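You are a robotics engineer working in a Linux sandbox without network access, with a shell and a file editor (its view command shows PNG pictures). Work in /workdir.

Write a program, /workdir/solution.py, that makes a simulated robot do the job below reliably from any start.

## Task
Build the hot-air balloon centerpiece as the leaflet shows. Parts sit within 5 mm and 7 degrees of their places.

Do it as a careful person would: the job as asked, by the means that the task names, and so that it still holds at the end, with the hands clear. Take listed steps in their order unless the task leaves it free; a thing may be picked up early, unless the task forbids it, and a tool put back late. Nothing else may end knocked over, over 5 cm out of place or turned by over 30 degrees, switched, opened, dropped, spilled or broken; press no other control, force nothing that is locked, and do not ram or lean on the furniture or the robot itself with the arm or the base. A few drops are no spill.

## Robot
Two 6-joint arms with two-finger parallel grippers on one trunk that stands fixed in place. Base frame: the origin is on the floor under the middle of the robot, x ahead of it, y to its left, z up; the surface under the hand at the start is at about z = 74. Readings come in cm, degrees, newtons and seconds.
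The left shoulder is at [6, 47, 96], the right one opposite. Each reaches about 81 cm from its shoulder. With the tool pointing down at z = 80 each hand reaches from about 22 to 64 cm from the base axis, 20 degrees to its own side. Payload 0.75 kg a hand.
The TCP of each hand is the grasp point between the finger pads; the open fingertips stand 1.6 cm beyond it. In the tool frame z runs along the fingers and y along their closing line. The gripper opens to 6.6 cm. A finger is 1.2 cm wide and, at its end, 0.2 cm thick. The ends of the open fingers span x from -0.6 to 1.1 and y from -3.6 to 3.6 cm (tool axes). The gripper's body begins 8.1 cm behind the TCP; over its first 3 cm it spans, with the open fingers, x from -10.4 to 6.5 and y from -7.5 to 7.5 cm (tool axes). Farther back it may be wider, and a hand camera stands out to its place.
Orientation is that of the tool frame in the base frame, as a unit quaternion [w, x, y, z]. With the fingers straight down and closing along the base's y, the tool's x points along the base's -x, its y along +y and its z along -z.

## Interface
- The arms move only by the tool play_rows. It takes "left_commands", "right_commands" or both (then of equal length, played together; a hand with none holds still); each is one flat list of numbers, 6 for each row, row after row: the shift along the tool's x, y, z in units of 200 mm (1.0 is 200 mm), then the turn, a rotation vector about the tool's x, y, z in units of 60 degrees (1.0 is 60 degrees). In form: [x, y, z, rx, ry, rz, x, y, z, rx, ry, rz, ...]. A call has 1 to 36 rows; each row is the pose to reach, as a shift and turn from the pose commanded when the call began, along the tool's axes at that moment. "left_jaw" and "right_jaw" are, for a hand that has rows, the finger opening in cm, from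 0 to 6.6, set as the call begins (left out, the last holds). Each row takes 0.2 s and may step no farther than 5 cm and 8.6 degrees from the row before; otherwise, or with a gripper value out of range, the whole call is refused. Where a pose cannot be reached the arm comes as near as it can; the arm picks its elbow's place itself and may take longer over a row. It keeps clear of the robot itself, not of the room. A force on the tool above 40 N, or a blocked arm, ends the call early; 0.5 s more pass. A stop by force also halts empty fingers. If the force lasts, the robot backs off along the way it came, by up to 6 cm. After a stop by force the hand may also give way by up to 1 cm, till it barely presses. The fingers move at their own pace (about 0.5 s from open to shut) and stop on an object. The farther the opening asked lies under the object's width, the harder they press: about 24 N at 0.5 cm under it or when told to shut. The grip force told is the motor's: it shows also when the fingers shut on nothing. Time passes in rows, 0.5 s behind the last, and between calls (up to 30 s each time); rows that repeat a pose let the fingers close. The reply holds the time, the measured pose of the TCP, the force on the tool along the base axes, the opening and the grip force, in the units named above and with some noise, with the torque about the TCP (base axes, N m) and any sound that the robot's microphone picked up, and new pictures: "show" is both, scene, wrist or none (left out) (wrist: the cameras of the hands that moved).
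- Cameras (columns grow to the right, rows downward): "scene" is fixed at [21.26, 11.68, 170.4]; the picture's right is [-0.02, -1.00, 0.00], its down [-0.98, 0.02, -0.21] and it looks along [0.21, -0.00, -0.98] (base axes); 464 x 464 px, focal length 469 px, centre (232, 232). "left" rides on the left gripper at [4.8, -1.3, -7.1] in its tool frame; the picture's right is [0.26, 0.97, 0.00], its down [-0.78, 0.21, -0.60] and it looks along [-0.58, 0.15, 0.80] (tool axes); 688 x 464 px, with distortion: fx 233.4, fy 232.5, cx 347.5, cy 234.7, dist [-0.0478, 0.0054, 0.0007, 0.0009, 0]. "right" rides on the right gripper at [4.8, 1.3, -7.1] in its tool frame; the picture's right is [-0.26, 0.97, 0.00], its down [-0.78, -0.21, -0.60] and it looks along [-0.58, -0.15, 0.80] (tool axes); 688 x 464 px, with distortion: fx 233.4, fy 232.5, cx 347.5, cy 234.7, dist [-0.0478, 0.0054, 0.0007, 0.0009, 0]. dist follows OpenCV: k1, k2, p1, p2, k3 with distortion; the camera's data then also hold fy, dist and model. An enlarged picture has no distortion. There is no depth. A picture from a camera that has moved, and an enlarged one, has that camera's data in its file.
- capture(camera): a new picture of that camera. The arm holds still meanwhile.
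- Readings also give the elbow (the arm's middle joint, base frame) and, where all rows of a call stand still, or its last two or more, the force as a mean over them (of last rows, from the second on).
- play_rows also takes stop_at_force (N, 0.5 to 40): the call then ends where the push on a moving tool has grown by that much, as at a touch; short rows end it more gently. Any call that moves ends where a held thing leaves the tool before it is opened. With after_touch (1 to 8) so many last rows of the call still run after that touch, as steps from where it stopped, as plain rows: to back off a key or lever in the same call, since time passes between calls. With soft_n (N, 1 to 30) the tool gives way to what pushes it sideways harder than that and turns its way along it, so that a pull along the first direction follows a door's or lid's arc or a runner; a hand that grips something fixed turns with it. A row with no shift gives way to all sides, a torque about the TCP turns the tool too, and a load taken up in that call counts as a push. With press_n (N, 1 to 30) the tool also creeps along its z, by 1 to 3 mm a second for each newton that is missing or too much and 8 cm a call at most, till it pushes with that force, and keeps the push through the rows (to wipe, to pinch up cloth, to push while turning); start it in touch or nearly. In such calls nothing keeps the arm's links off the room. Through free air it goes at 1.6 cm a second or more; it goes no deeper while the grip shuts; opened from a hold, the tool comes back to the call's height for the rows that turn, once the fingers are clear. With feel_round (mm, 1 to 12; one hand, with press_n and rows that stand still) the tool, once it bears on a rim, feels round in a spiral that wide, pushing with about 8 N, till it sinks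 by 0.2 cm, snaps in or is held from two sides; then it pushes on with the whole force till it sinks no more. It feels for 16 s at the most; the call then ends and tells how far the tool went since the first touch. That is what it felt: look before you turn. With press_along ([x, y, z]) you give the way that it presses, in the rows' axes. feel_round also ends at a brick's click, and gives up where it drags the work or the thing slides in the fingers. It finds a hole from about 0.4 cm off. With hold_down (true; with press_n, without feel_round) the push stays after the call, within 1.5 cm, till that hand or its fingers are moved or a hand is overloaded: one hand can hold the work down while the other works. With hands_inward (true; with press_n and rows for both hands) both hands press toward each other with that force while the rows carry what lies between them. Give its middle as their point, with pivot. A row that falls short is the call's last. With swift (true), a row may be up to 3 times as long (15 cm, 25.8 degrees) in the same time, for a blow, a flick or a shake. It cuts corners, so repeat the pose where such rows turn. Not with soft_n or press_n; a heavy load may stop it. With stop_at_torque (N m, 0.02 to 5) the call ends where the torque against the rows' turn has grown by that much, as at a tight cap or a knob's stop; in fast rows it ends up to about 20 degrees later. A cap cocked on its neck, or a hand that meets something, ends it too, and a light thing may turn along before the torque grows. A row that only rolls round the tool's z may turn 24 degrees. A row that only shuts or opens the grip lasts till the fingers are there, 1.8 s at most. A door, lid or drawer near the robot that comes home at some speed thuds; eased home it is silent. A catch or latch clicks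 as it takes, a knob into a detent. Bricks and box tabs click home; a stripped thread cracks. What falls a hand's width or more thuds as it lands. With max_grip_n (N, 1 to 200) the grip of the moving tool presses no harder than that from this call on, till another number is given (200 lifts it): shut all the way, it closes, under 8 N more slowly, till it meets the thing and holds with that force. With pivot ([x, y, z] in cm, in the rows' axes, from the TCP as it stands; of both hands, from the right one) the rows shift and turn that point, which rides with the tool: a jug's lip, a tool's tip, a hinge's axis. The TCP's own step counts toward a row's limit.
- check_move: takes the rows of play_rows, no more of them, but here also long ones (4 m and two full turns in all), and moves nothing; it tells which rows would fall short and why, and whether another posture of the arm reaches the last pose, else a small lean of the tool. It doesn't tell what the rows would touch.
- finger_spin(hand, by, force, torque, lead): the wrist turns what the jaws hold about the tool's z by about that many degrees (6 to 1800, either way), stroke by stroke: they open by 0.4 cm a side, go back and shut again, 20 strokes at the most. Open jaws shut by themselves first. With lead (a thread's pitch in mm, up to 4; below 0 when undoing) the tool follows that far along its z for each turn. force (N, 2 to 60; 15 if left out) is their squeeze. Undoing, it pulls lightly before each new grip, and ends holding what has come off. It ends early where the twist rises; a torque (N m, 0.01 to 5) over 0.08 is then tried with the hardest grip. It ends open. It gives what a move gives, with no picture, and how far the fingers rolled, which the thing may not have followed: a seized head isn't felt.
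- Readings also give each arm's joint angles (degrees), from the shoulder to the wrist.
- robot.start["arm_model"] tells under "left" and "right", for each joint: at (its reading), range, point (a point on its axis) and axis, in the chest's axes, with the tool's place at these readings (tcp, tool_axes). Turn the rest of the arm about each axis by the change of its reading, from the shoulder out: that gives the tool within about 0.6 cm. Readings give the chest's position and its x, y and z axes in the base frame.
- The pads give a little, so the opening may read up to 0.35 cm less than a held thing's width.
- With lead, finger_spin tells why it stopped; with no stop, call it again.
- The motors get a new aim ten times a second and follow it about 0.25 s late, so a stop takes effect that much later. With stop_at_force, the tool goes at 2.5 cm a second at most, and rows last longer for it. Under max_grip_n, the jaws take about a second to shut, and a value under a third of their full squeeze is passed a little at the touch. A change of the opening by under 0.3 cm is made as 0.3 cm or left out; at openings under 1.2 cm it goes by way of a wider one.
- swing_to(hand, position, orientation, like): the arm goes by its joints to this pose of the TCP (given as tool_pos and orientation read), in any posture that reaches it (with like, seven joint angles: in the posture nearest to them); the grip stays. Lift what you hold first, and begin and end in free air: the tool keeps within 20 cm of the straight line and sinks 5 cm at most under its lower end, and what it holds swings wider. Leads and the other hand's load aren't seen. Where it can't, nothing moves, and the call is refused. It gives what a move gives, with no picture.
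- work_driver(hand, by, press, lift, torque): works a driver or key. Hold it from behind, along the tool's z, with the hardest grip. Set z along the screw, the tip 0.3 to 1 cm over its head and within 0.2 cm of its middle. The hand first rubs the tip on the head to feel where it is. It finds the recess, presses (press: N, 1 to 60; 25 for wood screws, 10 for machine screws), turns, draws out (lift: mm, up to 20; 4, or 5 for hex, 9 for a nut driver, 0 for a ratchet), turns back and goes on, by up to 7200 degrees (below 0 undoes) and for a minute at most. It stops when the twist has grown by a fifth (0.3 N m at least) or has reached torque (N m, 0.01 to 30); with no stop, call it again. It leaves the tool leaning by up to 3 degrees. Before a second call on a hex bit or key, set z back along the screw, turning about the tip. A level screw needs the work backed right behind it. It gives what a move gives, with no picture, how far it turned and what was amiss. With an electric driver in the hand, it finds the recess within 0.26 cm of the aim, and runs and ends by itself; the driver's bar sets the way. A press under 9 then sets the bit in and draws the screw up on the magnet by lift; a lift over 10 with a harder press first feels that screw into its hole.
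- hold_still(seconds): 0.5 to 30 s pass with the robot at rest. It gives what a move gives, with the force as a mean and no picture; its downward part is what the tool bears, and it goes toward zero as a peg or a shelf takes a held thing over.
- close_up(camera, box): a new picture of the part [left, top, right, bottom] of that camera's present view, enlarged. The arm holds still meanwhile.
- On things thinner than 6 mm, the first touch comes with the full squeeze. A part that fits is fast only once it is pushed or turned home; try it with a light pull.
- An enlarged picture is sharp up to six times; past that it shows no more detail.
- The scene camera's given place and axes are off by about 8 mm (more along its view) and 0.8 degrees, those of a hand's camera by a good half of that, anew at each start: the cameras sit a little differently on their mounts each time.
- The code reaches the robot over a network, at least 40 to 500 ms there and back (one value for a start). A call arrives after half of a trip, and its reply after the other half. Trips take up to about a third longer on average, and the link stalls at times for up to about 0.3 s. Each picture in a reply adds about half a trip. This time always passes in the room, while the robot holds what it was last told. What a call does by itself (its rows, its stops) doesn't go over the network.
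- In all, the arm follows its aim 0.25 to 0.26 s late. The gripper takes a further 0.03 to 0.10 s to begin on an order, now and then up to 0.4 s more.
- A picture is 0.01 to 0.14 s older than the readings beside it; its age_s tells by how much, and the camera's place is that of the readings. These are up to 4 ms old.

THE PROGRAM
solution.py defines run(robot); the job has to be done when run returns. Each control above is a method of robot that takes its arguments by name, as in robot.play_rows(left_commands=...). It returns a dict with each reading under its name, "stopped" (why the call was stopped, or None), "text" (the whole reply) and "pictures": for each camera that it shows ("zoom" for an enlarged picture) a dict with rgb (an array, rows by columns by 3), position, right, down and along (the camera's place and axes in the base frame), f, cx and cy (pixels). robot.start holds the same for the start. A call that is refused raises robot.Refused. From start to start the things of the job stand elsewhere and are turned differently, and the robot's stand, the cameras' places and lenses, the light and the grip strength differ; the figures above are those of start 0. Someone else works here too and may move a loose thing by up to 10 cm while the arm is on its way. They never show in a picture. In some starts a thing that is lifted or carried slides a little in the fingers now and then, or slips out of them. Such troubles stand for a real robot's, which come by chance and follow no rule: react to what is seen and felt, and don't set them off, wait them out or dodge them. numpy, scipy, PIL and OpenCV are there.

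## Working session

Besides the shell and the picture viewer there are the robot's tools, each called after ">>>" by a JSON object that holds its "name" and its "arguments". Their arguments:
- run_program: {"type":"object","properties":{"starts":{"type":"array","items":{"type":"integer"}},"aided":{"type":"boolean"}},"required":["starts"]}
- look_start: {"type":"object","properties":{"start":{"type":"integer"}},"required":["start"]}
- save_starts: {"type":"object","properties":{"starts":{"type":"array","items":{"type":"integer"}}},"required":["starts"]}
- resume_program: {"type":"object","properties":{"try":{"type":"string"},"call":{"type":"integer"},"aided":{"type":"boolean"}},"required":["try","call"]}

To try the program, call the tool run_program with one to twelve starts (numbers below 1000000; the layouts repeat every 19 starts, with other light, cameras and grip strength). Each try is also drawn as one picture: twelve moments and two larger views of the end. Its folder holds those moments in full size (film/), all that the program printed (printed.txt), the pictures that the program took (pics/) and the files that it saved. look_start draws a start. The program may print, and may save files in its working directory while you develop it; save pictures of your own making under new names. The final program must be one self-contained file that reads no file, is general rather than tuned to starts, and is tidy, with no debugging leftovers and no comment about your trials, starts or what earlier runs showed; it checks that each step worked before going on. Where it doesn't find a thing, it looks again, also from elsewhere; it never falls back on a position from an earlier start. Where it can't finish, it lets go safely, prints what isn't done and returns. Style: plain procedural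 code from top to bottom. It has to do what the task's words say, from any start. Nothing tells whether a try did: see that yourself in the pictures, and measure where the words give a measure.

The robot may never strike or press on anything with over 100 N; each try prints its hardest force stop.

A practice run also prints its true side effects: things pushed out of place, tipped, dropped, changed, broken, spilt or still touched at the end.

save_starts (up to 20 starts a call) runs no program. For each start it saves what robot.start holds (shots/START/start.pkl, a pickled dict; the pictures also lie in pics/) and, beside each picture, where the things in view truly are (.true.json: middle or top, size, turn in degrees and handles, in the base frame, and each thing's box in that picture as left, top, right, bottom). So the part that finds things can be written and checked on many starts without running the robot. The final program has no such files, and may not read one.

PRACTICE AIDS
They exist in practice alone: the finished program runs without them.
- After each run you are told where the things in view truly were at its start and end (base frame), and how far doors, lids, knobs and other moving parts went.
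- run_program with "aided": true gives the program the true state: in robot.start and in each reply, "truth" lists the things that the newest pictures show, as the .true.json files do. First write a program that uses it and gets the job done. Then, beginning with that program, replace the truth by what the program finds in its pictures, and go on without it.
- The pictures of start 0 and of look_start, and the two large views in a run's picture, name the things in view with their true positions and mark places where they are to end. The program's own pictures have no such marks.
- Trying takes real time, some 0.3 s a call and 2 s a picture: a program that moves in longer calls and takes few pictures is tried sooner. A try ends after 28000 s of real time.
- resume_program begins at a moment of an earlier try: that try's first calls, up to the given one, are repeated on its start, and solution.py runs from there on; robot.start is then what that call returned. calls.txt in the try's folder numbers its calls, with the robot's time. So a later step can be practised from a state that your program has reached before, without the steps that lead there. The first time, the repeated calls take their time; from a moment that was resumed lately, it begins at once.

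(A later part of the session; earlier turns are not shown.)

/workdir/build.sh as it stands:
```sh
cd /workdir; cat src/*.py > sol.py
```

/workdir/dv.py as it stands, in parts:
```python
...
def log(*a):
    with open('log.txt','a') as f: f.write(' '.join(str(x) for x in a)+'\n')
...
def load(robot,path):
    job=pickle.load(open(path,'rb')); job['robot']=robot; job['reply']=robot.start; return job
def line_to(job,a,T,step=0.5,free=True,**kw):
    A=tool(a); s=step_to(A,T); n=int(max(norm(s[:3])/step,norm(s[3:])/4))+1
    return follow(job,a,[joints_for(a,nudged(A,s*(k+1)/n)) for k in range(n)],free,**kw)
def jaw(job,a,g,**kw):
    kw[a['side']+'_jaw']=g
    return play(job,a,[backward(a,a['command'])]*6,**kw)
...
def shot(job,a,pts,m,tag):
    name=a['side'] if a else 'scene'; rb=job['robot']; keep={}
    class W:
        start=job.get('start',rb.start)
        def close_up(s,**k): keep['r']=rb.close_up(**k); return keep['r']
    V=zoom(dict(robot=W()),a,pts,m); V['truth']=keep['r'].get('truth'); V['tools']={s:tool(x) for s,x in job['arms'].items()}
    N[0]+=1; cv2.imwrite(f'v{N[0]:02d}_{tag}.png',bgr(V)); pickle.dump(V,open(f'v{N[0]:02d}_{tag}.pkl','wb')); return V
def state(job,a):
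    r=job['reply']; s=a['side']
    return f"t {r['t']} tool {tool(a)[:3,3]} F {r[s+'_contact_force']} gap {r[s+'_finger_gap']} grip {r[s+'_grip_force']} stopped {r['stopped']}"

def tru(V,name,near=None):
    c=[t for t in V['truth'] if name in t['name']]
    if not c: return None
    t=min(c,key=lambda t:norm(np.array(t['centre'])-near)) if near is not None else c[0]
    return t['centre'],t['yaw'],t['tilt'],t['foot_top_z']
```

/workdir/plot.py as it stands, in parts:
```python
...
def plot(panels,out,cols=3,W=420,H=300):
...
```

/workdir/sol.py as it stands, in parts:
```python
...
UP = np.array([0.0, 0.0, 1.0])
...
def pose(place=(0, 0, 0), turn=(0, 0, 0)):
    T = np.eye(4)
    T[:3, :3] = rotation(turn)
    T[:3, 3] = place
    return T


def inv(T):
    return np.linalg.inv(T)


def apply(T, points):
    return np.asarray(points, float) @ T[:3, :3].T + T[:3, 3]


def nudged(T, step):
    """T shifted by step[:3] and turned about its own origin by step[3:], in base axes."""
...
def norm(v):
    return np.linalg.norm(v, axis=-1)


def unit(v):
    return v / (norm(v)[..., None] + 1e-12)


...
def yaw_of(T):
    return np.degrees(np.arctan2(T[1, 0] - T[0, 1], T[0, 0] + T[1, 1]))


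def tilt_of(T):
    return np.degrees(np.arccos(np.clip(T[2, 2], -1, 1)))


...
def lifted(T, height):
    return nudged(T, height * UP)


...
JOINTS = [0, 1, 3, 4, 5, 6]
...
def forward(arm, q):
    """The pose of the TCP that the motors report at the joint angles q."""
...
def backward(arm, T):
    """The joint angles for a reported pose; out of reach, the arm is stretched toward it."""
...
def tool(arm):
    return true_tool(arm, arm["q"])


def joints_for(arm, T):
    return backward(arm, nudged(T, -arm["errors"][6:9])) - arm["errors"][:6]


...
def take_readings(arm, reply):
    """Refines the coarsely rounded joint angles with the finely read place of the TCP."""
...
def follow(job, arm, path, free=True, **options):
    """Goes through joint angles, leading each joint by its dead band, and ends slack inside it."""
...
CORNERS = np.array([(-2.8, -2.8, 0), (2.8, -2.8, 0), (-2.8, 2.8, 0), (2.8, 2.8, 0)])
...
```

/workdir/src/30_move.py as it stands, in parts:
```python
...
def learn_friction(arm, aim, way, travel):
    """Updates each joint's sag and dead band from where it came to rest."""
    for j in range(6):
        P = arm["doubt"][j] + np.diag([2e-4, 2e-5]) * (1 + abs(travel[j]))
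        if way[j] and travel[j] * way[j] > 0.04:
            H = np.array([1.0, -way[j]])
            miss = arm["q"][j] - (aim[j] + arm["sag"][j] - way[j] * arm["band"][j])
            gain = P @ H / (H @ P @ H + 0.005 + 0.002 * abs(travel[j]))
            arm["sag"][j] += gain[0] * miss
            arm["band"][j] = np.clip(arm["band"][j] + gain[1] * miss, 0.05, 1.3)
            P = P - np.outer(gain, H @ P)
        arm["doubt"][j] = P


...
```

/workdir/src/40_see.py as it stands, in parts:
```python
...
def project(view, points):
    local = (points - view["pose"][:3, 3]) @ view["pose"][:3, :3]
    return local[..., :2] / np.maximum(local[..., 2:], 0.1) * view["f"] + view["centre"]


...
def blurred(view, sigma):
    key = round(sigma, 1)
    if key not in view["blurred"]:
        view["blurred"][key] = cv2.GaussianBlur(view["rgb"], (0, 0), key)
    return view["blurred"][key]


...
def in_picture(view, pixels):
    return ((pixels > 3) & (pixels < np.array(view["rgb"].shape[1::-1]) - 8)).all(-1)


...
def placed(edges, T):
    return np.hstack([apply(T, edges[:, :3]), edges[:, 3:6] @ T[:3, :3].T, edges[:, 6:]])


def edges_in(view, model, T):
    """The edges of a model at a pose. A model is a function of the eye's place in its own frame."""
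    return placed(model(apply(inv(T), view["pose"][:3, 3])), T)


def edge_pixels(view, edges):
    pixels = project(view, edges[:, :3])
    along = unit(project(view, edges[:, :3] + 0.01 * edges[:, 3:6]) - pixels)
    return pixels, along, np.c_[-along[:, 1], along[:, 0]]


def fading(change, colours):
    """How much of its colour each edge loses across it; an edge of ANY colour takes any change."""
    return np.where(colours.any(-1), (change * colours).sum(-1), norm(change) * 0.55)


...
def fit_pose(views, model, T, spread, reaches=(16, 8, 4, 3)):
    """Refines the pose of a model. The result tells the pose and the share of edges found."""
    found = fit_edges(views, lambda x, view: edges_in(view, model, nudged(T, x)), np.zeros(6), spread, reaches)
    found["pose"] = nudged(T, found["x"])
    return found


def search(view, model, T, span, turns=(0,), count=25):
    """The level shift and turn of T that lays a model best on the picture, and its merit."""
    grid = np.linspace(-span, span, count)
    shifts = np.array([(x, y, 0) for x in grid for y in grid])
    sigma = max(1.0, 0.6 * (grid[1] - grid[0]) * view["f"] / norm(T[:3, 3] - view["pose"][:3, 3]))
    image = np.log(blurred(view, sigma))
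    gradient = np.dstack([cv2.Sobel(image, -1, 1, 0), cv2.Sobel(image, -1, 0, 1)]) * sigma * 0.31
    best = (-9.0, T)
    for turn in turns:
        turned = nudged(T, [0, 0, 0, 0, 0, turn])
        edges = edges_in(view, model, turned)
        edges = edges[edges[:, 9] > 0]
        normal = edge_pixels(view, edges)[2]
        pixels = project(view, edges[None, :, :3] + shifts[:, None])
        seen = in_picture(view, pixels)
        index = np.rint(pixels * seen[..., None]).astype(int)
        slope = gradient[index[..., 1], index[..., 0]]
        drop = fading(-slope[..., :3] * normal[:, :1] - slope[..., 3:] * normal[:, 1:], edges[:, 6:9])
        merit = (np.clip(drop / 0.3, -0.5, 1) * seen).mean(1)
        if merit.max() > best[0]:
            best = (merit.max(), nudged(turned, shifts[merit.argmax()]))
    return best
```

View /workdir/tmp/a.png

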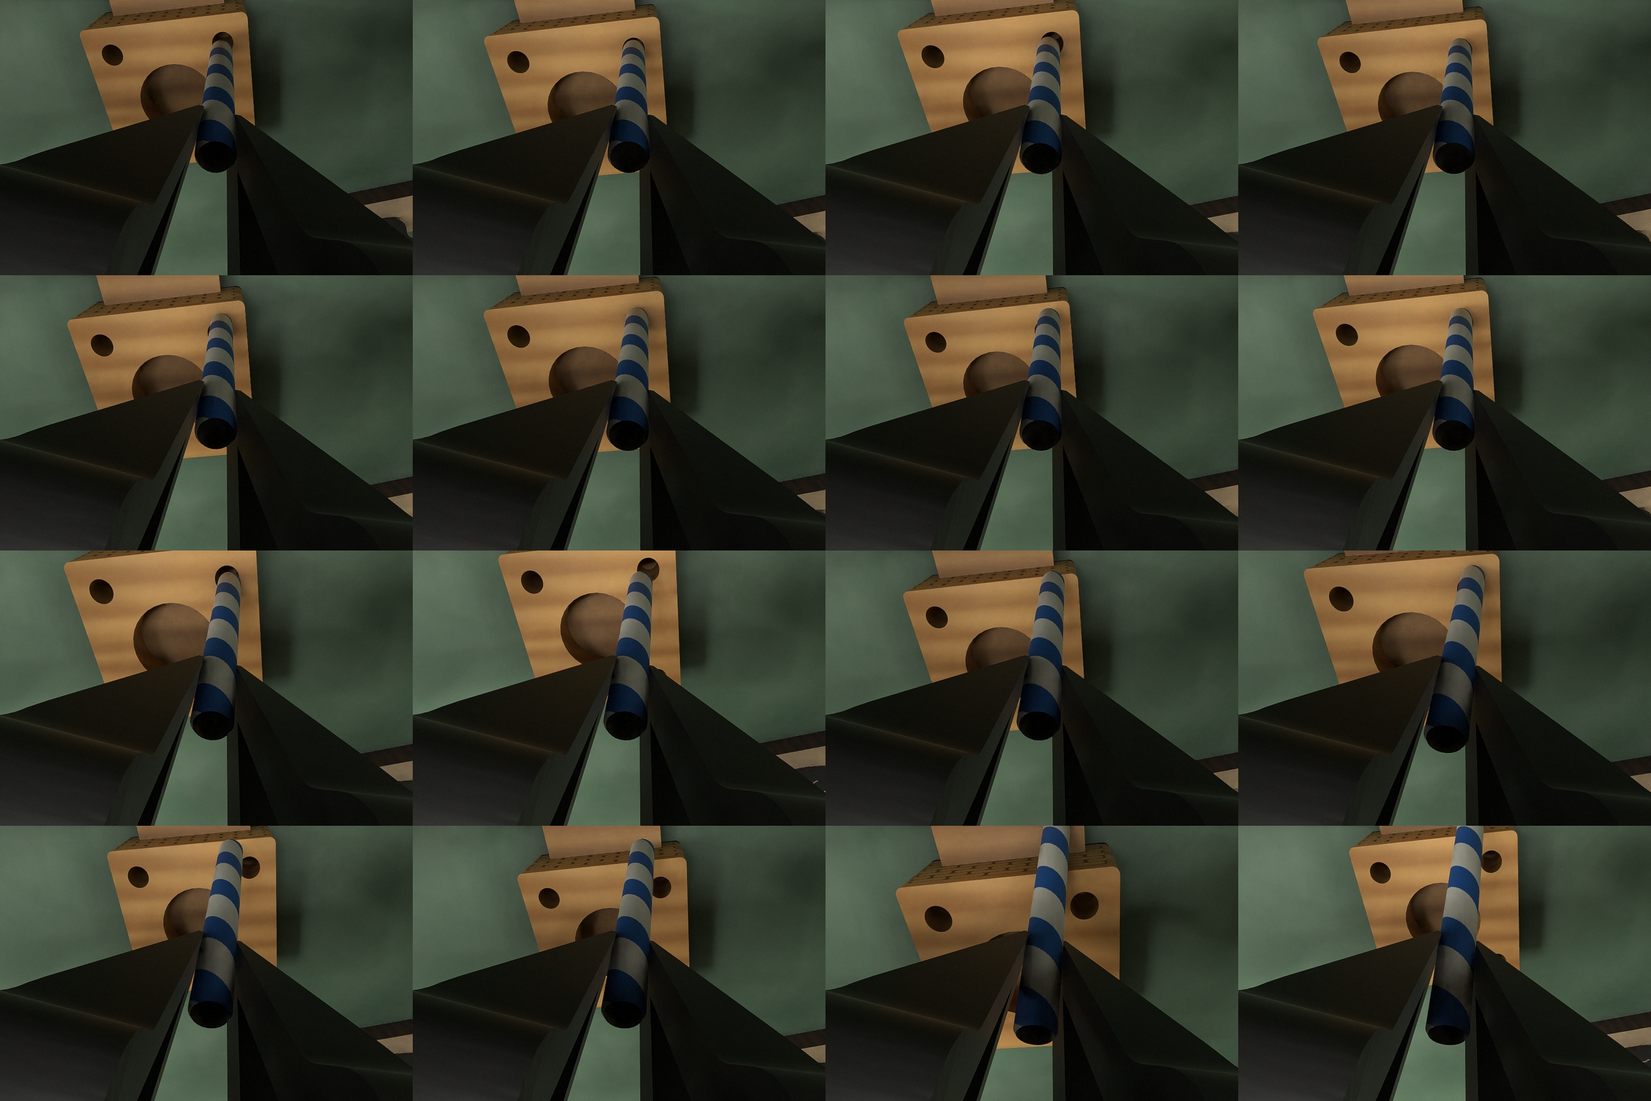

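```bash
cd /workdir; for d in runs/00[1-9]*; do echo $d $(ls $d | tr '\n' ' '); done; cat plot.py; d=runs/008*; sed -n 1,60p $d/solution.py 2>/dev/null; head -c 2500 $d/printed.txt
```

```text
runs/001_start0 calls.txt film film.png pics printed.txt solution.py
runs/003_start0 calls.txt film film.png log.pkl pics printed.txt solution.py
runs/004_start0 L.pkl calls.txt film film.png pics printed.txt solution.py
runs/004_start3 L.pkl calls.txt film film.png pics printed.txt solution.py
runs/005_start0 calls.txt film film.png log.pkl pics printed.txt solution.py
runs/005_start13 calls.txt film film.png log.pkl pics printed.txt solution.py
runs/005_start5 calls.txt film film.png log.pkl pics printed.txt solution.py
runs/006_start5 L.pkl calls.txt film film.png pics printed.txt solution.py
runs/007_start5 L.pkl calls.txt film film.png pics printed.txt solution.py
runs/008_start5 L.pkl calls.txt film film.png pics printed.txt solution.py
runs/009_start14 calls.txt film film.png log.txt out.pkl pics printed.txt solution.py
import numpy as np, cv2
def plot(panels,out,cols=3,W=420,H=300):
    rows=(len(panels)+cols-1)//cols; M=np.full((rows*H,cols*W,3),255,np.uint8)
    C=[(200,0,0),(0,0,220),(0,150,0),(150,0,150),(0,140,200),(80,80,80)]
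    for k,(title,series) in enumerate(panels):
        ox,oy=(k%cols)*W,(k//cols)*H
        X=np.concatenate([np.asarray(s[0],float) for s in series]);Y=np.concatenate([np.asarray(s[1],float) for s in series])
        x0,x1,y0,y1=X.min(),X.max()+1e-9,Y.min(),Y.max()+1e-9
        f=lambda x,y:(int(ox+45+(x-x0)/(x1-x0)*(W-55)),int(oy+H-22-(y-y0)/(y1-y0)*(H-45)))
        for v in np.linspace(y0,y1,5):
            cv2.line(M,f(x0,v),f(x1,v),(220,220,220)); cv2.putText(M,f'{v:.2f}',(ox+2,f(x0,v)[1]+4),0,0.35,(0,0,0))
        for v in np.linspace(x0,x1,5):
            cv2.line(M,f(v,y0),f(v,y1),(220,220,220)); cv2.putText(M,f'{v:.2f}',(f(v,y0)[0]-20,oy+H-6),0,0.35,(0,0,0))
        cv2.putText(M,title,(ox+50,oy+14),0,0.45,(0,0,0))
        for j,s in enumerate(series):
            P=[f(a,b) for a,b in zip(s[0],s[1])]
            for i,p in enumerate(P):
                cv2.circle(M,p,2,C[j%6],-1)
                if i and len(s)>2: cv2.line(M,P[i-1],p,C[j%6])
    cv2.imwrite(out,M)
import sys,os,pickle; sys.path.insert(0,'/workdir')
from sol import *
def run(robot):
    job=dict(robot=robot,arms={s:make_arm(robot.start,s) for s in SIDES})
    for s,a in job['arms'].items():
        take_readings(a,robot.start); a['command']=forward(a,a['q'])
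    L=[]; rng=np.random.default_rng(1)
    DOWN=lambda p: pose(p,(0,180,0))
    a=job['arms']['right']; play(job,a,[joints_for(a,DOWN((30,-38,106)))])
    a=job['arms']['left']; play(job,a,[joints_for(a,DOWN((33,1,98)))])
    c0=joints_for(a,DOWN((33,1,88))); play(job,a,[c0]*5)
    def rec(t,c): L.append((t,c,a['q'],job['reply']['left_contact_force']))
    d=np.array([1,1,1,2,2,2.])
    for k in range(12):
        play(job,a,[c0-d*1.5+rng.normal(size=6)*0.3]*3+[c0]*3); rec('A',c0)
    for k in range(25):
        c=c0+rng.normal(size=6)*0.7
        play(job,a,[c-d*1.5]*3+[c]*3); rec('B',c)
    for k in range(25):
        c=c0+rng.normal(size=6)*0.7
        play(job,a,[c-d*1.5]*3+[c-d*s for s in (1,.7,.5,.4,.3,.2,.15,.1,.05,0,0,0)]); rec('C',c)
    for k in range(40):
        c=c0+np.array([0,0,0,0,0.05*k,0])
        play(job,a,[c-d*1.5]*3+[c]*3); rec('D',c)
    for k in range(40):
        c=backward(a,nudged(forward(a,c0),[0,0,0,0.05*k*0.86,0.05*k*0.5,0]))
        play(job,a,[c-d*1.5]*3+[c]*3); rec('E',c)
    for k in range(40):
        c=backward(a,nudged(forward(a,c0),[0.02*k*0.5,-0.02*k*0.86,0]))
        play(job,a,[c-d*1.5]*3+[c]*3); rec('F',c)
    pickle.dump(L,open('L.pkl','wb'))
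```

```bash
cd /workdir; sed -n 8,40p runs/007_start5/solution.py; cat > tmp/v3.py <<'E'
import sys; sys.path.insert(0,'/workdir')
from dv import *
from plot import plot
L=pickle.load(open('runs/008_start5/L.pkl','rb'))
P=[]
for tag in 'ADEF':
    R=[l for l in L if l[0]==tag]; c=np.array([r[1] for r in R]); q=np.array([r[2] for r in R]); x=np.arange(len(R))
    P.append((tag+' q-c waist,sh,el',[(x,(q-c)[:,j],1) for j in range(3)]))
    P.append((tag+' q-c wrist',[(x,(q-c)[:,j],1) for j in range(3,6)]))
    P.append((tag+' c-c0',[(x,(c-c[0])[:,j],1) for j in range(6)]))
plot(P,'tmp/a.png',3,520,260)
E
python3 tmp/v3.py
```

```text
    DOWN=lambda p: pose(p,(0,180,0))
    a=job['arms']['right']; play(job,a,[joints_for(a,DOWN((30,-38,106)))])
    a=job['arms']['left']; play(job,a,[joints_for(a,DOWN((33,1,98)))])
    c=joints_for(a,DOWN((33,1,88))); play(job,a,[c]*5)
    for j,st,n in ((4,0.05,20),(2,0.05,20),(3,0.05,12),(0,0.05,12),(1,0.1,14)):
        for sg,m in ((1,n),(-1,2*n),(1,n)):
            for k in range(m):
                c=c.copy(); c[j]+=sg*st
                play(job,a,[c,c]); L.append((j,c,a['q'],np.array(job['reply']['left_joint angles'])[JOINTS],job['reply']['left_tool_pos'],forward(a,c)[:3,3]))
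    for k in range(30):
        play(job,a,[c,c]); L.append((9,c,a['q'],np.array(job['reply']['left_joint angles'])[JOINTS],job['reply']['left_tool_pos'],forward(a,c)[:3,3]))
    pickle.dump(L,open('L.pkl','wb'))
```

View /workdir/tmp/a.png

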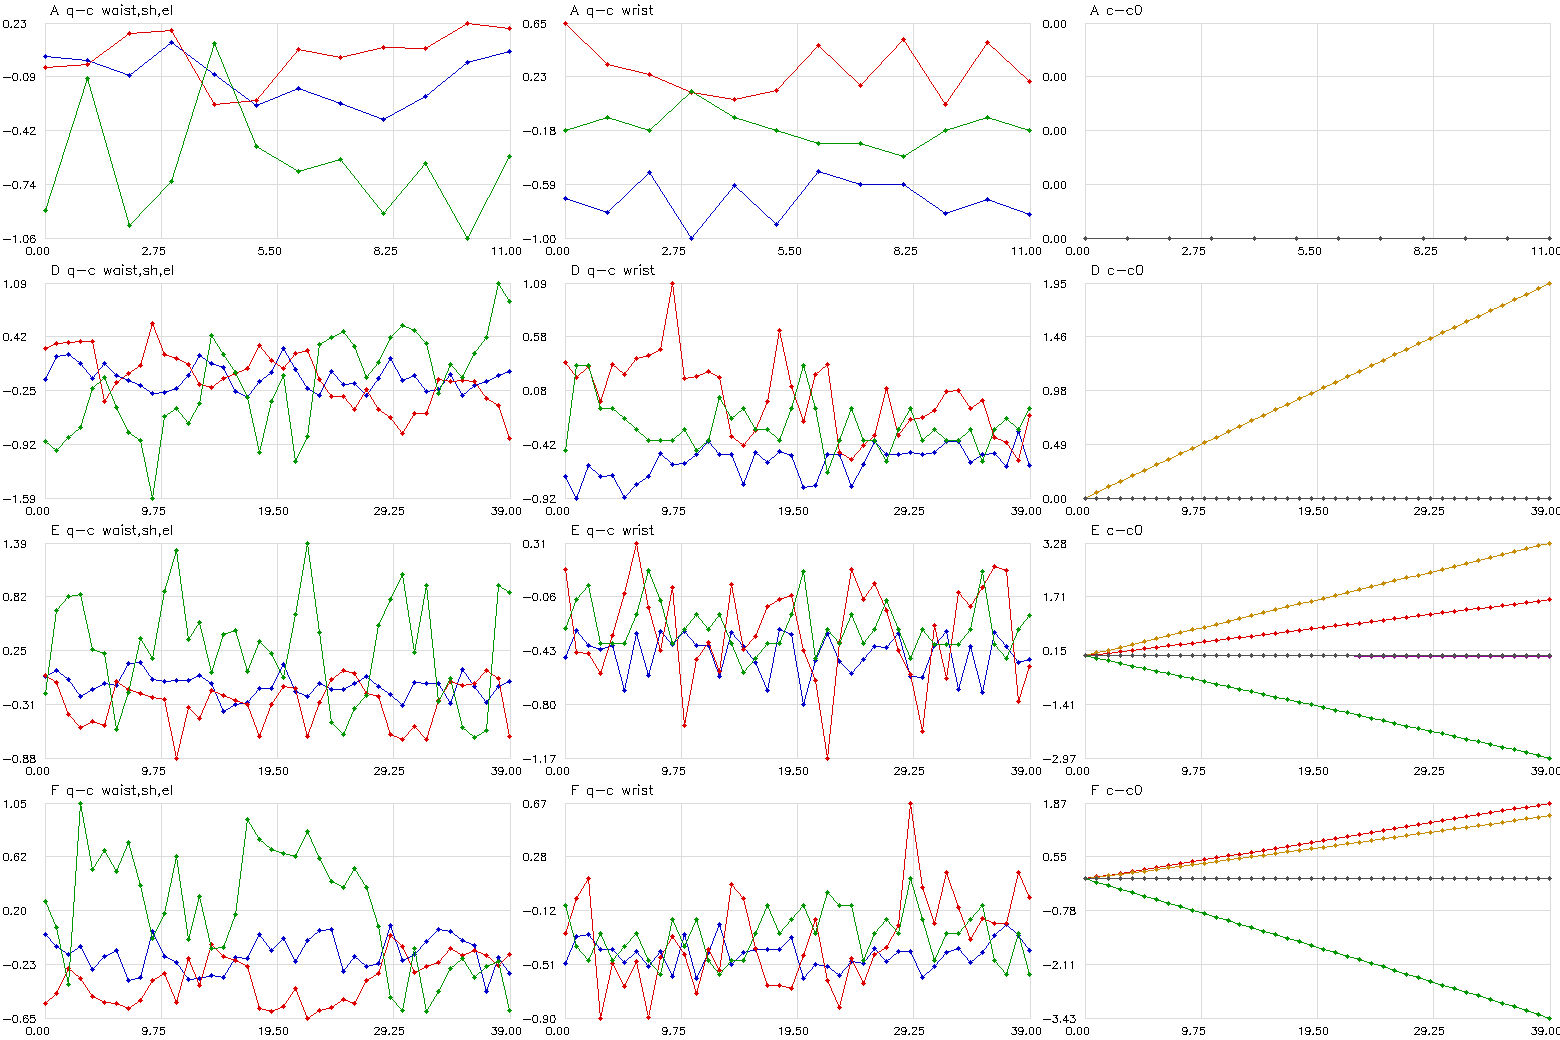

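```bash
cd /workdir; cat > tmp/v3.py <<'E'
import sys; sys.path.insert(0,'/workdir')
from dv import *
from plot import plot
L=pickle.load(open('runs/007_start5/L.pkl','rb'))
P=[]
for tag in (4,2,3,0,1):
    R=[l for l in L if l[0]==tag]; c=np.array([r[1] for r in R]); q=np.array([r[2] for r in R]); x=np.arange(len(R))
    P.append((f'{tag} q waist,sh,el',[(x,(q-q[0])[:,j],1) for j in range(3)]+[(x,(c-c[0])[:,tag],1)]))
    P.append((f'{tag} q wrist',[(x,(q-q[0])[:,j],1) for j in range(3,6)]+[(x,(c-c[0])[:,tag],1)]))
    e=np.array([np.array(r[4])-r[5] for r in R])
    P.append((f'{tag} pos-cmd',[(x,e[:,j],1) for j in range(3)]))
plot(P,'tmp/a.png',3,560,240)
E
python3 tmp/v3.py
```

```text
(no output)
```

View /workdir/tmp/a.png

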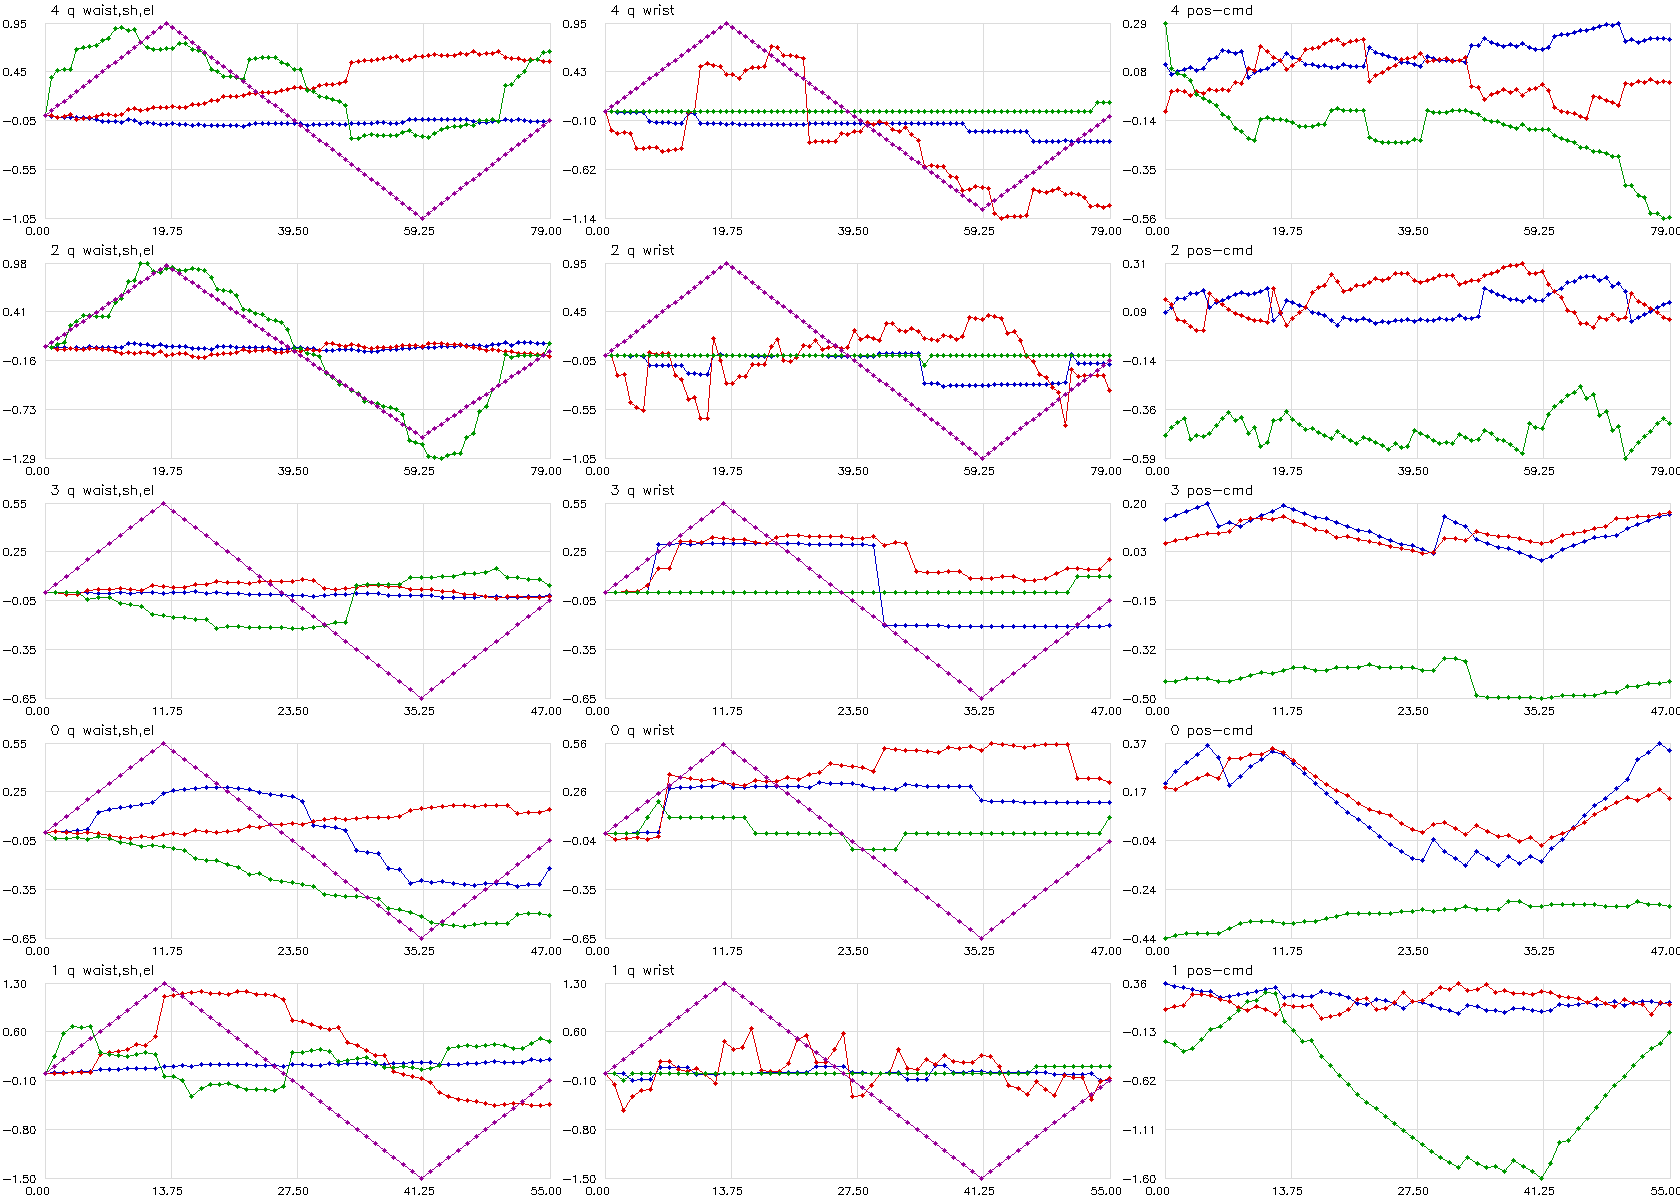

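```bash
cd /workdir && cat > solution.py <<'E'
import sys; sys.path.insert(0,'/workdir')
from dv import *
def run(robot):
    job=load(robot,'/workdir/runs/010_start5/over.job'); L,R=job['arms']['left'],job['arms']['right']
    line_to(job,L,lifted(tool(L),3))
    rad=unit((tool(L)[:3,3]-L['shoulder'])*[1,1,0]); tan=np.cross(UP,rad); A=np.array([rad,tan,UP]); out=[]
    def step(d,tag):
        v=L['command'][:3,:3].T@d/20
        r=robot.play_rows(left_commands=[*v,0,0,0]); take_readings(L,r); L['command']=nudged(L['command'],d)
        out.append((tag,A@L['command'][:3,3],backward(L,L['command']),L['q'],A@np.array(r['left_tool_pos']),A@apply(forward(L,L['q']),[0.3,0,9.2]),np.array(r['left_joint angles'])[JOINTS],r['left_contact_force'],r['t']))
    for j in range(3):
        for sg,n in ((1,25),(-1,50),(1,25)):
            for k in range(n): step(A[j]*sg*(0.025 if j<2 else 0.04),j)
    pickle.dump(out,open('L.pkl','wb'))
E
cat > tmp/v3.py <<'E'
import sys,glob; sys.path.insert(0,'/workdir')
from dv import *
from plot import plot
L=pickle.load(open(sorted(glob.glob('runs/*/L.pkl'))[-1],'rb'))
P=[]
for tag in sorted(set(l[0] for l in L)):
    R=[l for l in L if l[0]==tag]; C,c,q,p,tip,raw=[np.array([r[i] for r in R]) for i in range(1,7)]; x=np.arange(len(R))
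    P.append((f'{tag} q waist,sh,el + cmd',[(x,(q-q[0])[:,j],1) for j in range(3)]+[(x,(c-c[0])[:,j],1) for j in range(3)]))
    P.append((f'{tag} q wrist + cmd',[(x,(q-q[0])[:,j],1) for j in range(3,6)]+[(x,(c-c[0])[:,j],1) for j in range(3,6)]))
    P.append((f'{tag} tip rad,tan,z',[(x,(tip-tip[0])[:,j]*10,1) for j in range(3)]+[(x,(C-C[0])[:,tag%3]*10,1)]))
plot(P,'tmp/a.png',3,560,380)
print(L[-1][-1]-L[0][-1],len(L))
E
```

```text
(no output)
```

>>> {"name": "resume_program", "arguments": {"try": "runs/010_start5", "call": 53}}

```text
start 5: the program ran to its end; ended at 439 s after 301 calls; force stops 0; side effects: balloon straw is still touched; picture: runs/012_start5/film.png
truly, at the start (base frame, cm): wooden balloon basket middle [35.8, 3.2, 76.0], turned -99.0 degrees; yellow mint cup middle [58.8, 18.6, 75.7], turned 1.0 degrees; wide blue straw middle [38.9, 26.6, 79.4], turned -90.0 degrees; wide blue straw middle [44.1, 26.6, 79.4], turned -90.0 degrees; wide blue straw middle [38.9, 21.4, 79.4], turned -90.0 degrees; wide blue straw middle [44.1, 21.4, 79.4], turned -90.0 degrees; white balloon collar middle [35.2, -24.0, 74.9], turned -129.0 degrees; striped paper balloon middle [48.0, -17.5, 81.3], turned -90.0 degrees; gold star topper middle [52.5, 19.8, 77.4], turned -90.0 degrees; small chalkboard middle [52.5, 13.2, 77.9], turned -90.0 degrees
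truly, at the end (base frame, cm): wooden balloon basket middle [35.8, 3.2, 76.0], turned -99.0 degrees; yellow mint cup middle [58.8, 18.6, 75.7], turned 1.0 degrees; wide blue straw middle [38.9, 26.6, 79.4], turned -90.0 degrees; wide blue straw middle [44.1, 26.6, 79.4], turned -90.0 degrees; wide blue straw middle [35.0, 6.2, 86.7], turned -86.0 degrees; wide blue straw middle [44.1, 21.4, 79.4], turned -90.0 degrees; white balloon collar middle [35.2, -24.0, 74.9], turned -129.0 degrees; striped paper balloon middle [48.0, -17.5, 81.3], turned -90.0 degrees; gold star topper middle [52.5, 19.8, 77.4], turned -90.0 degrees; small chalkboard middle [52.5, 13.2, 77.9], turned -90.0 degrees; leaflet middle [77.1, 3.2, 87.3], turned -89.0 degrees
```

```bash
cd /workdir; python3 tmp/v3.py
```

```text
283.09999999999997 300
```

View /workdir/tmp/a.png

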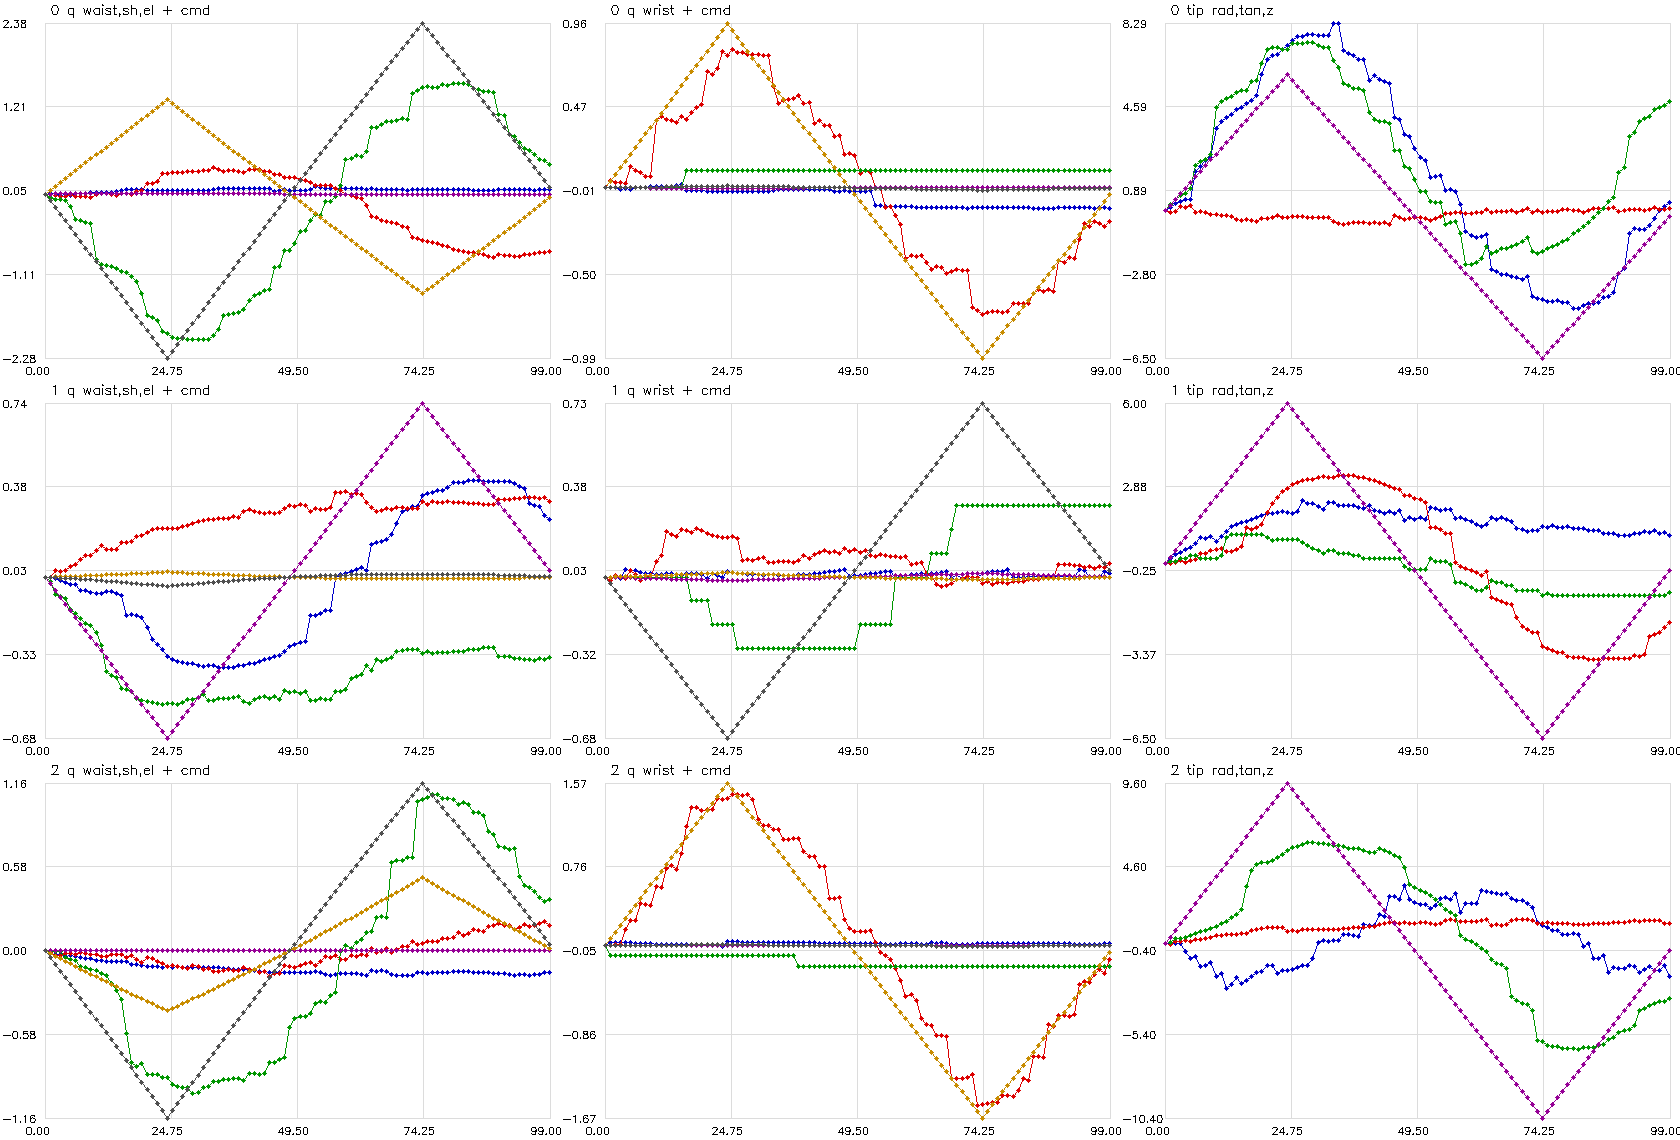

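```bash
cd /workdir && python3 - <<'E'
s=open('src/30_move.py').read()
s=s.replace("""        if way[j] and travel[j] * way[j] > 0.04:
            H = np.array([1.0, -way[j]])
            miss = arm["q"][j] - (aim[j] + arm["sag"][j] - way[j] * arm["band"][j])
""","""        miss = arm["q"][j] - (aim[j] + arm["sag"][j] - way[j] * arm["band"][j])
        if travel[j] * way[j] > 0.08 or miss * way[j] < 0:
            H = np.array([1.0, -way[j]])
""")
s=s.replace("np.diag([2e-4, 2e-5]) * (1 + abs(travel[j]))","np.diag([2e-3, 2e-5]) * (1 + abs(travel[j]))").replace("+ 0.005 + 0.002 * abs(travel[j])","+ 0.012 + 0.002 * abs(travel[j])")
open('src/30_move.py','w').write(s)
s=open('src/40_see.py').read()
i=s.index("def search(")
s=s[:i]+'''def merits(view, edges, points, sigma):
    """How well each of several sets of points, all with these edges' directions, lies on the picture."""
    key = ("slope", round(sigma, 1))
    if key not in view["blurred"]:
        image = np.log(blurred(view, sigma))
        view["blurred"][key] = np.dstack([cv2.Sobel(image, -1, 1, 0), cv2.Sobel(image, -1, 0, 1)]) * sigma * 0.31
    normal, pixels = edge_pixels(view, edges)[2], project(view, points)
    seen = in_picture(view, pixels)
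    index = np.rint(pixels * seen[..., None]).astype(int)
    slope = view["blurred"][key][index[..., 1], index[..., 0]]
    drop = fading(-slope[..., :3] * normal[:, :1] - slope[..., 3:] * normal[:, 1:], edges[:, 6:9])
    return (np.clip(drop / 0.3, -0.5, 1) * seen).mean(1)


def search(view, model, T, span, turns=(0,), count=25):
    """The level shift and turn of T that lays a model best on the picture, and its merit."""
    grid = np.linspace(-span, span, count)
    shifts = np.array([(x, y, 0) for x in grid for y in grid])
    sigma = max(1.0, 0.6 * (grid[1] - grid[0]) * view["f"] / norm(T[:3, 3] - view["pose"][:3, 3]))
    best = (-9.0, T)
    for turn in turns:
        turned = nudged(T, [0, 0, 0, 0, 0, turn])
        edges = edges_in(view, model, turned)
        edges = edges[edges[:, 9] > 0]
        merit = merits(view, edges, edges[None, :, :3] + shifts[:, None], sigma)
        if merit.max() > best[0]:
            best = (merit.max(), nudged(turned, shifts[merit.argmax()]))
    return best


def likeliest(views, model, T, poses, blur):
    """Of some poses near T, those that lay a model best on the pictures, the best first."""
    merit = 0
    for view in views:
        own = model(apply(inv(T), view["pose"][:3, 3]))
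        own = own[own[:, 9] > 0]
        points = own[:, :3] @ poses[:, :3, :3].transpose(0, 2, 1) + poses[:, None, :3, 3]
        sigma = max(1.0, blur * view["f"] / norm(T[:3, 3] - view["pose"][:3, 3]))
        merit = merit + merits(view, placed(own, T), points, sigma)
    return poses[np.argsort(-merit)]
'''
open('src/40_see.py','w').write(s)
E
sh build.sh; cat >> dv.py <<'E'
def inhand(V,T,S,model=straw_model):
    tipf=pose((0.3,0,1.4))
    C=np.array([T@tipf@pose((x,0,z),(w,p,0))@inv(tipf)@S for x in np.arange(-.3,.31,.1) for z in np.arange(-.6,.61,.2) for p in np.arange(-14,14.1,0.7) for w in (-2,-1,0,1,2)])
    C=likeliest([V],model,T@S,C,0.04)
    fs=[fit_pose([V],model,c,[.3,.3,.2,2,2,1e-3],(8,4,3)) for c in C[:3]]
    return max(fs,key=lambda f:f['share'])
E
cat > tmp/v2.py <<'E'
import sys,glob,time; sys.path.insert(0,'/workdir')
from dv import *
ims=[]
for f in sorted(glob.glob('runs/011_start5/v*.pkl'))[::2]:
    V=pickle.load(open(f,'rb')); T=V['tools']['left']; V['blurred']={}
    t0=time.time(); fit=inhand(V,T,pose((0.5,0.1,9.1),(0,180,0)))
    P=inv(T)@fit['pose']
    print(f[-14:],f"{time.time()-t0:.1f} {fit['share']:.2f}",'tip',P[:3,3],'top',apply(P,[0,0,9.6]),'mid',apply(fit['pose'],[0,0,4.8]),round(tilt_of(fit['pose']),1),tru(V,'straw',T[:3,3]-[0,0,4]))
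E
python3 tmp/v2.py
```

```text
/v01_start.pkl 1.2 0.91 tip [0.3  0.11 9.35] top [ 0.67  0.04 -0.24] mid [35.14  6.15 84.04] 2.5 ([35.1, 6.1, 84.1], -88.0, 3, [79.3, 89.0])
03_pressed.pkl 1.0 0.91 tip [0.48 0.15 9.32] top [ 0.65  0.03 -0.28] mid [35.51  5.95 82.71] 0.3 ([35.5, 5.9, 82.8], -88.0, 0, [78.0, 87.6])
/v05_hover.pkl 0.9 0.86 tip [0.43 0.09 9.29] top [ 0.68  0.04 -0.31] mid [35.05  6.37 82.73] 0.8 ([35.1, 6.3, 82.8], -87.0, 1, [78.0, 87.6])
t5/v07_out.pkl 1.0 0.89 tip [0.66 0.13 9.31] top [ 0.61  0.03 -0.29] mid [34.81  6.48 83.89] 2.5 ([34.8, 6.5, 84.0], -87.0, 2, [79.2, 88.8])
09_pressed.pkl 0.7 0.94 tip [1.31 0.24 8.8 ] top [ 0.5  -0.   -0.77] mid [35.95  5.92 82.69] 5.7 ([35.9, 5.9, 82.8], -78.0, 5, [78.0, 87.7])
/v11_hover.pkl 1.0 0.66 tip [0.81 0.16 8.96] top [ 0.41  0.03 -0.63] mid [35.02  6.11 83.34] 4.6 ([34.7, 6.2, 83.6], -78.0, 7, [78.7, 88.4])
t5/v13_out.pkl 1.2 0.90 tip [1.7  0.2  8.37] top [ 0.4  -0.   -1.14] mid [34.66  5.22 85.01] 9.4 ([34.6, 5.2, 85.1], -74.0, 9, [80.2, 89.9])
15_pressed.pkl 1.0 0.65 tip [ 2.1  -0.04  8.25] top [-0.27  0.12 -1.05] mid [34.54  5.01 79.75] 14.6 ([34.1, 5.2, 80.2], -71.0, 18, [75.4, 85.0])
```

```bash
cd /workdir && cat > solution.py <<'E'
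import sys; sys.path.insert(0,'/workdir')
from dv import *
def run(robot):
    job=load(robot,'/workdir/runs/010_start5/over.job'); L,R=job['arms']['left'],job['arms']['right']; B=job['B']
    S=pose((0.32,0.14,9.26),(0,180,0))@pose(turn=(-0.7,-2.4,0))
    jaw(job,L,0,max_grip_n=200); log(state(job,L))
    def look(tag,upd=True):
        nonlocal S,B
        V=shot(job,L,apply(tool(L),[(0,0,0),(0,0,9)]),2.5,tag); T=tool(L)
        f=inhand(V,T,S)
        g=fit_pose([V],basket_model,B,[.5,.5,.3,.5,.5,3]); B=g['pose']
        if upd and f['share']>0.75: S=inv(T)@f['pose']
        h=apply(B,CORNERS[0]); P=inv(T)@f['pose']
        log(f"  {tag} share {f['share']:.2f} {g['share']:.2f} tip-hole mm {(f['pose'][:3,3]-h)*10} tilt {tilt_of(f['pose']):.1f} inhand {P[:3,3]} {apply(P,[0,0,9.6])} hole {h}",tru(V,'straw',T[:3,3])[2:],tru(V,'basket')[:2])
    rad=unit((tool(L)[:3,3]-L['shoulder'])*[1,1,0]); tan=np.cross(UP,rad); yaw=yaw_of(tool(L)@S)
    look('start')
    for u,th in [(-rad,20),(rad,15),(tan,20),(-tan,20),(-rad,10),(tan,10)]:
        v=np.cross(UP,u); A=np.array([u,v,UP])
        def tip(): return A@((tool(L)@S)[:3,3]-apply(B,CORNERS[0]))*10
        def at(a,h,t): return pose(apply(B,CORNERS[0])+a*u+h*UP,v*t)@pose(turn=(0,0,yaw))@inv(S)
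        def go(pts,free,tag):
            path=[]
            for p,q in zip(pts[:-1],pts[1:]):
                p,q=np.array(p),np.array(q); n=int(max(abs(q-p)/[0.1,0.1,2.0]))+1
                path+=[joints_for(L,at(*(p+(q-p)*(k+1)/n))) for k in range(n)]
            follow(job,L,path,free); log('   ',tag,'aim',np.array(pts[-1])*[10,10,1],'tip',tip(),'tilt %.1f'%tilt_of(tool(L)@S),'F',A@job['reply']['left_contact_force'],job['reply']['stopped'])
        log('TRIAL',u,th); low=0.5*np.sin(np.radians(th))
        line_to(job,L,at(-0.3,1.2,th)); go([(-0.3,1.2,th),(-0.3,0.35+low,th)],True,'hover')
        look('hover')
        for k in range(4):
            if abs(tip()[1])<0.7 and abs(tip()[0]+3)<1.2: break
            go([(-0.3,0.35+low,th),(-0.3,0.35+low,th)],True,'again')
        go([(-0.3,0.35+low,th),(-0.25,0,th)],False,'dip')
        go([(-0.25,0,th),(0.2,-0.25,th)],False,'sweep'); look('swept',False)
        go([(0.2,-0.25,th),(0.15,-0.4,th/2)],False,'half')
        go([(0.15,-0.4,th/2),(0.05,-0.8,0)],False,'upright')
        if tip()[2]<-4: go([(0.05,-0.8,0),(0,-2.2,0)],False,'down')
        look('in',False)
        line_to(job,L,lifted(tool(L),1.5-tip()[2]/10),free=False); look('out')
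E
echo
```

```text
(no output)
```

>>> {"name": "resume_program", "arguments": {"try": "runs/010_start5", "call": 53, "aided": true}}

```text
start 5: the program crashed; ended at 240 s after 47 calls; force stops 0; side effects: balloon straw is still touched; picture: runs/013_start5/film.png
truly, at the start (base frame, cm): wooden balloon basket middle [35.8, 3.2, 76.0], turned -99.0 degrees; yellow mint cup middle [58.8, 18.6, 75.7], turned 1.0 degrees; wide blue straw middle [38.9, 26.6, 79.4], turned -90.0 degrees; wide blue straw middle [44.1, 26.6, 79.4], turned -90.0 degrees; wide blue straw middle [38.9, 21.4, 79.4], turned -90.0 degrees; wide blue straw middle [44.1, 21.4, 79.4], turned -90.0 degrees; white balloon collar middle [35.2, -24.0, 74.9], turned -129.0 degrees; striped paper balloon middle [48.0, -17.5, 81.3], turned -90.0 degrees; gold star topper middle [52.5, 19.8, 77.4], turned -90.0 degrees; small chalkboard middle [52.5, 13.2, 77.9], turned -90.0 degrees
truly, at the end (base frame, cm): wooden balloon basket middle [36.1, 2.7, 76.0], turned -99.0 degrees; yellow mint cup middle [58.8, 18.6, 75.7], turned 1.0 degrees; wide blue straw middle [38.9, 26.6, 79.4], turned -90.0 degrees; wide blue straw middle [44.1, 26.6, 79.4], turned -90.0 degrees; wide blue straw middle [34.6, 5.5, 86.2], turned -77.0 degrees; wide blue straw middle [44.1, 21.4, 79.4], turned -90.0 degrees; white balloon collar middle [35.2, -24.0, 74.9], turned -129.0 degrees; striped paper balloon middle [48.0, -17.5, 81.3], turned -90.0 degrees; gold star topper middle [52.5, 19.8, 77.4], turned -90.0 degrees; small chalkboard middle [52.5, 13.2, 77.9], turned -90.0 degrees; leaflet middle [77.1, 3.2, 87.3], turned -89.0 degrees
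Traceback (most recent call last):
  File "solution.py", line 32, in run
    go([(-0.3,0.35+low,th),(-0.3,0.35+low,th)],True,'again')
    ~~^^^^^^^^^^^^^^^^^^^^^^^^^^^^^^^^^^^^^^^^^^^^^^^^^^^^^^
  File "solution.py", line 26, in go
    follow(job,L,path,free); log('   ',tag,'aim',np.array(pts[-1])*[10,10,1],'tip',tip(),'tilt %.1f'%tilt_of(tool(L)@S),'F',A@job['reply']['left_contact_force'],job['reply']['stopped'])
    ~~~~~~^^^^^^^^^^^^^^^^^
  File "/workdir/sol.py", line 242, in follow
    stopped = play(job, arm, aims + [aim, aim, path[-1] - arm["sag"]], **options)
  File "/workdir/sol.py", line 205, in play
    reply = job["robot"].play_rows(**options)
Refused: row 9 steps farther than a row can; nothing moved
```

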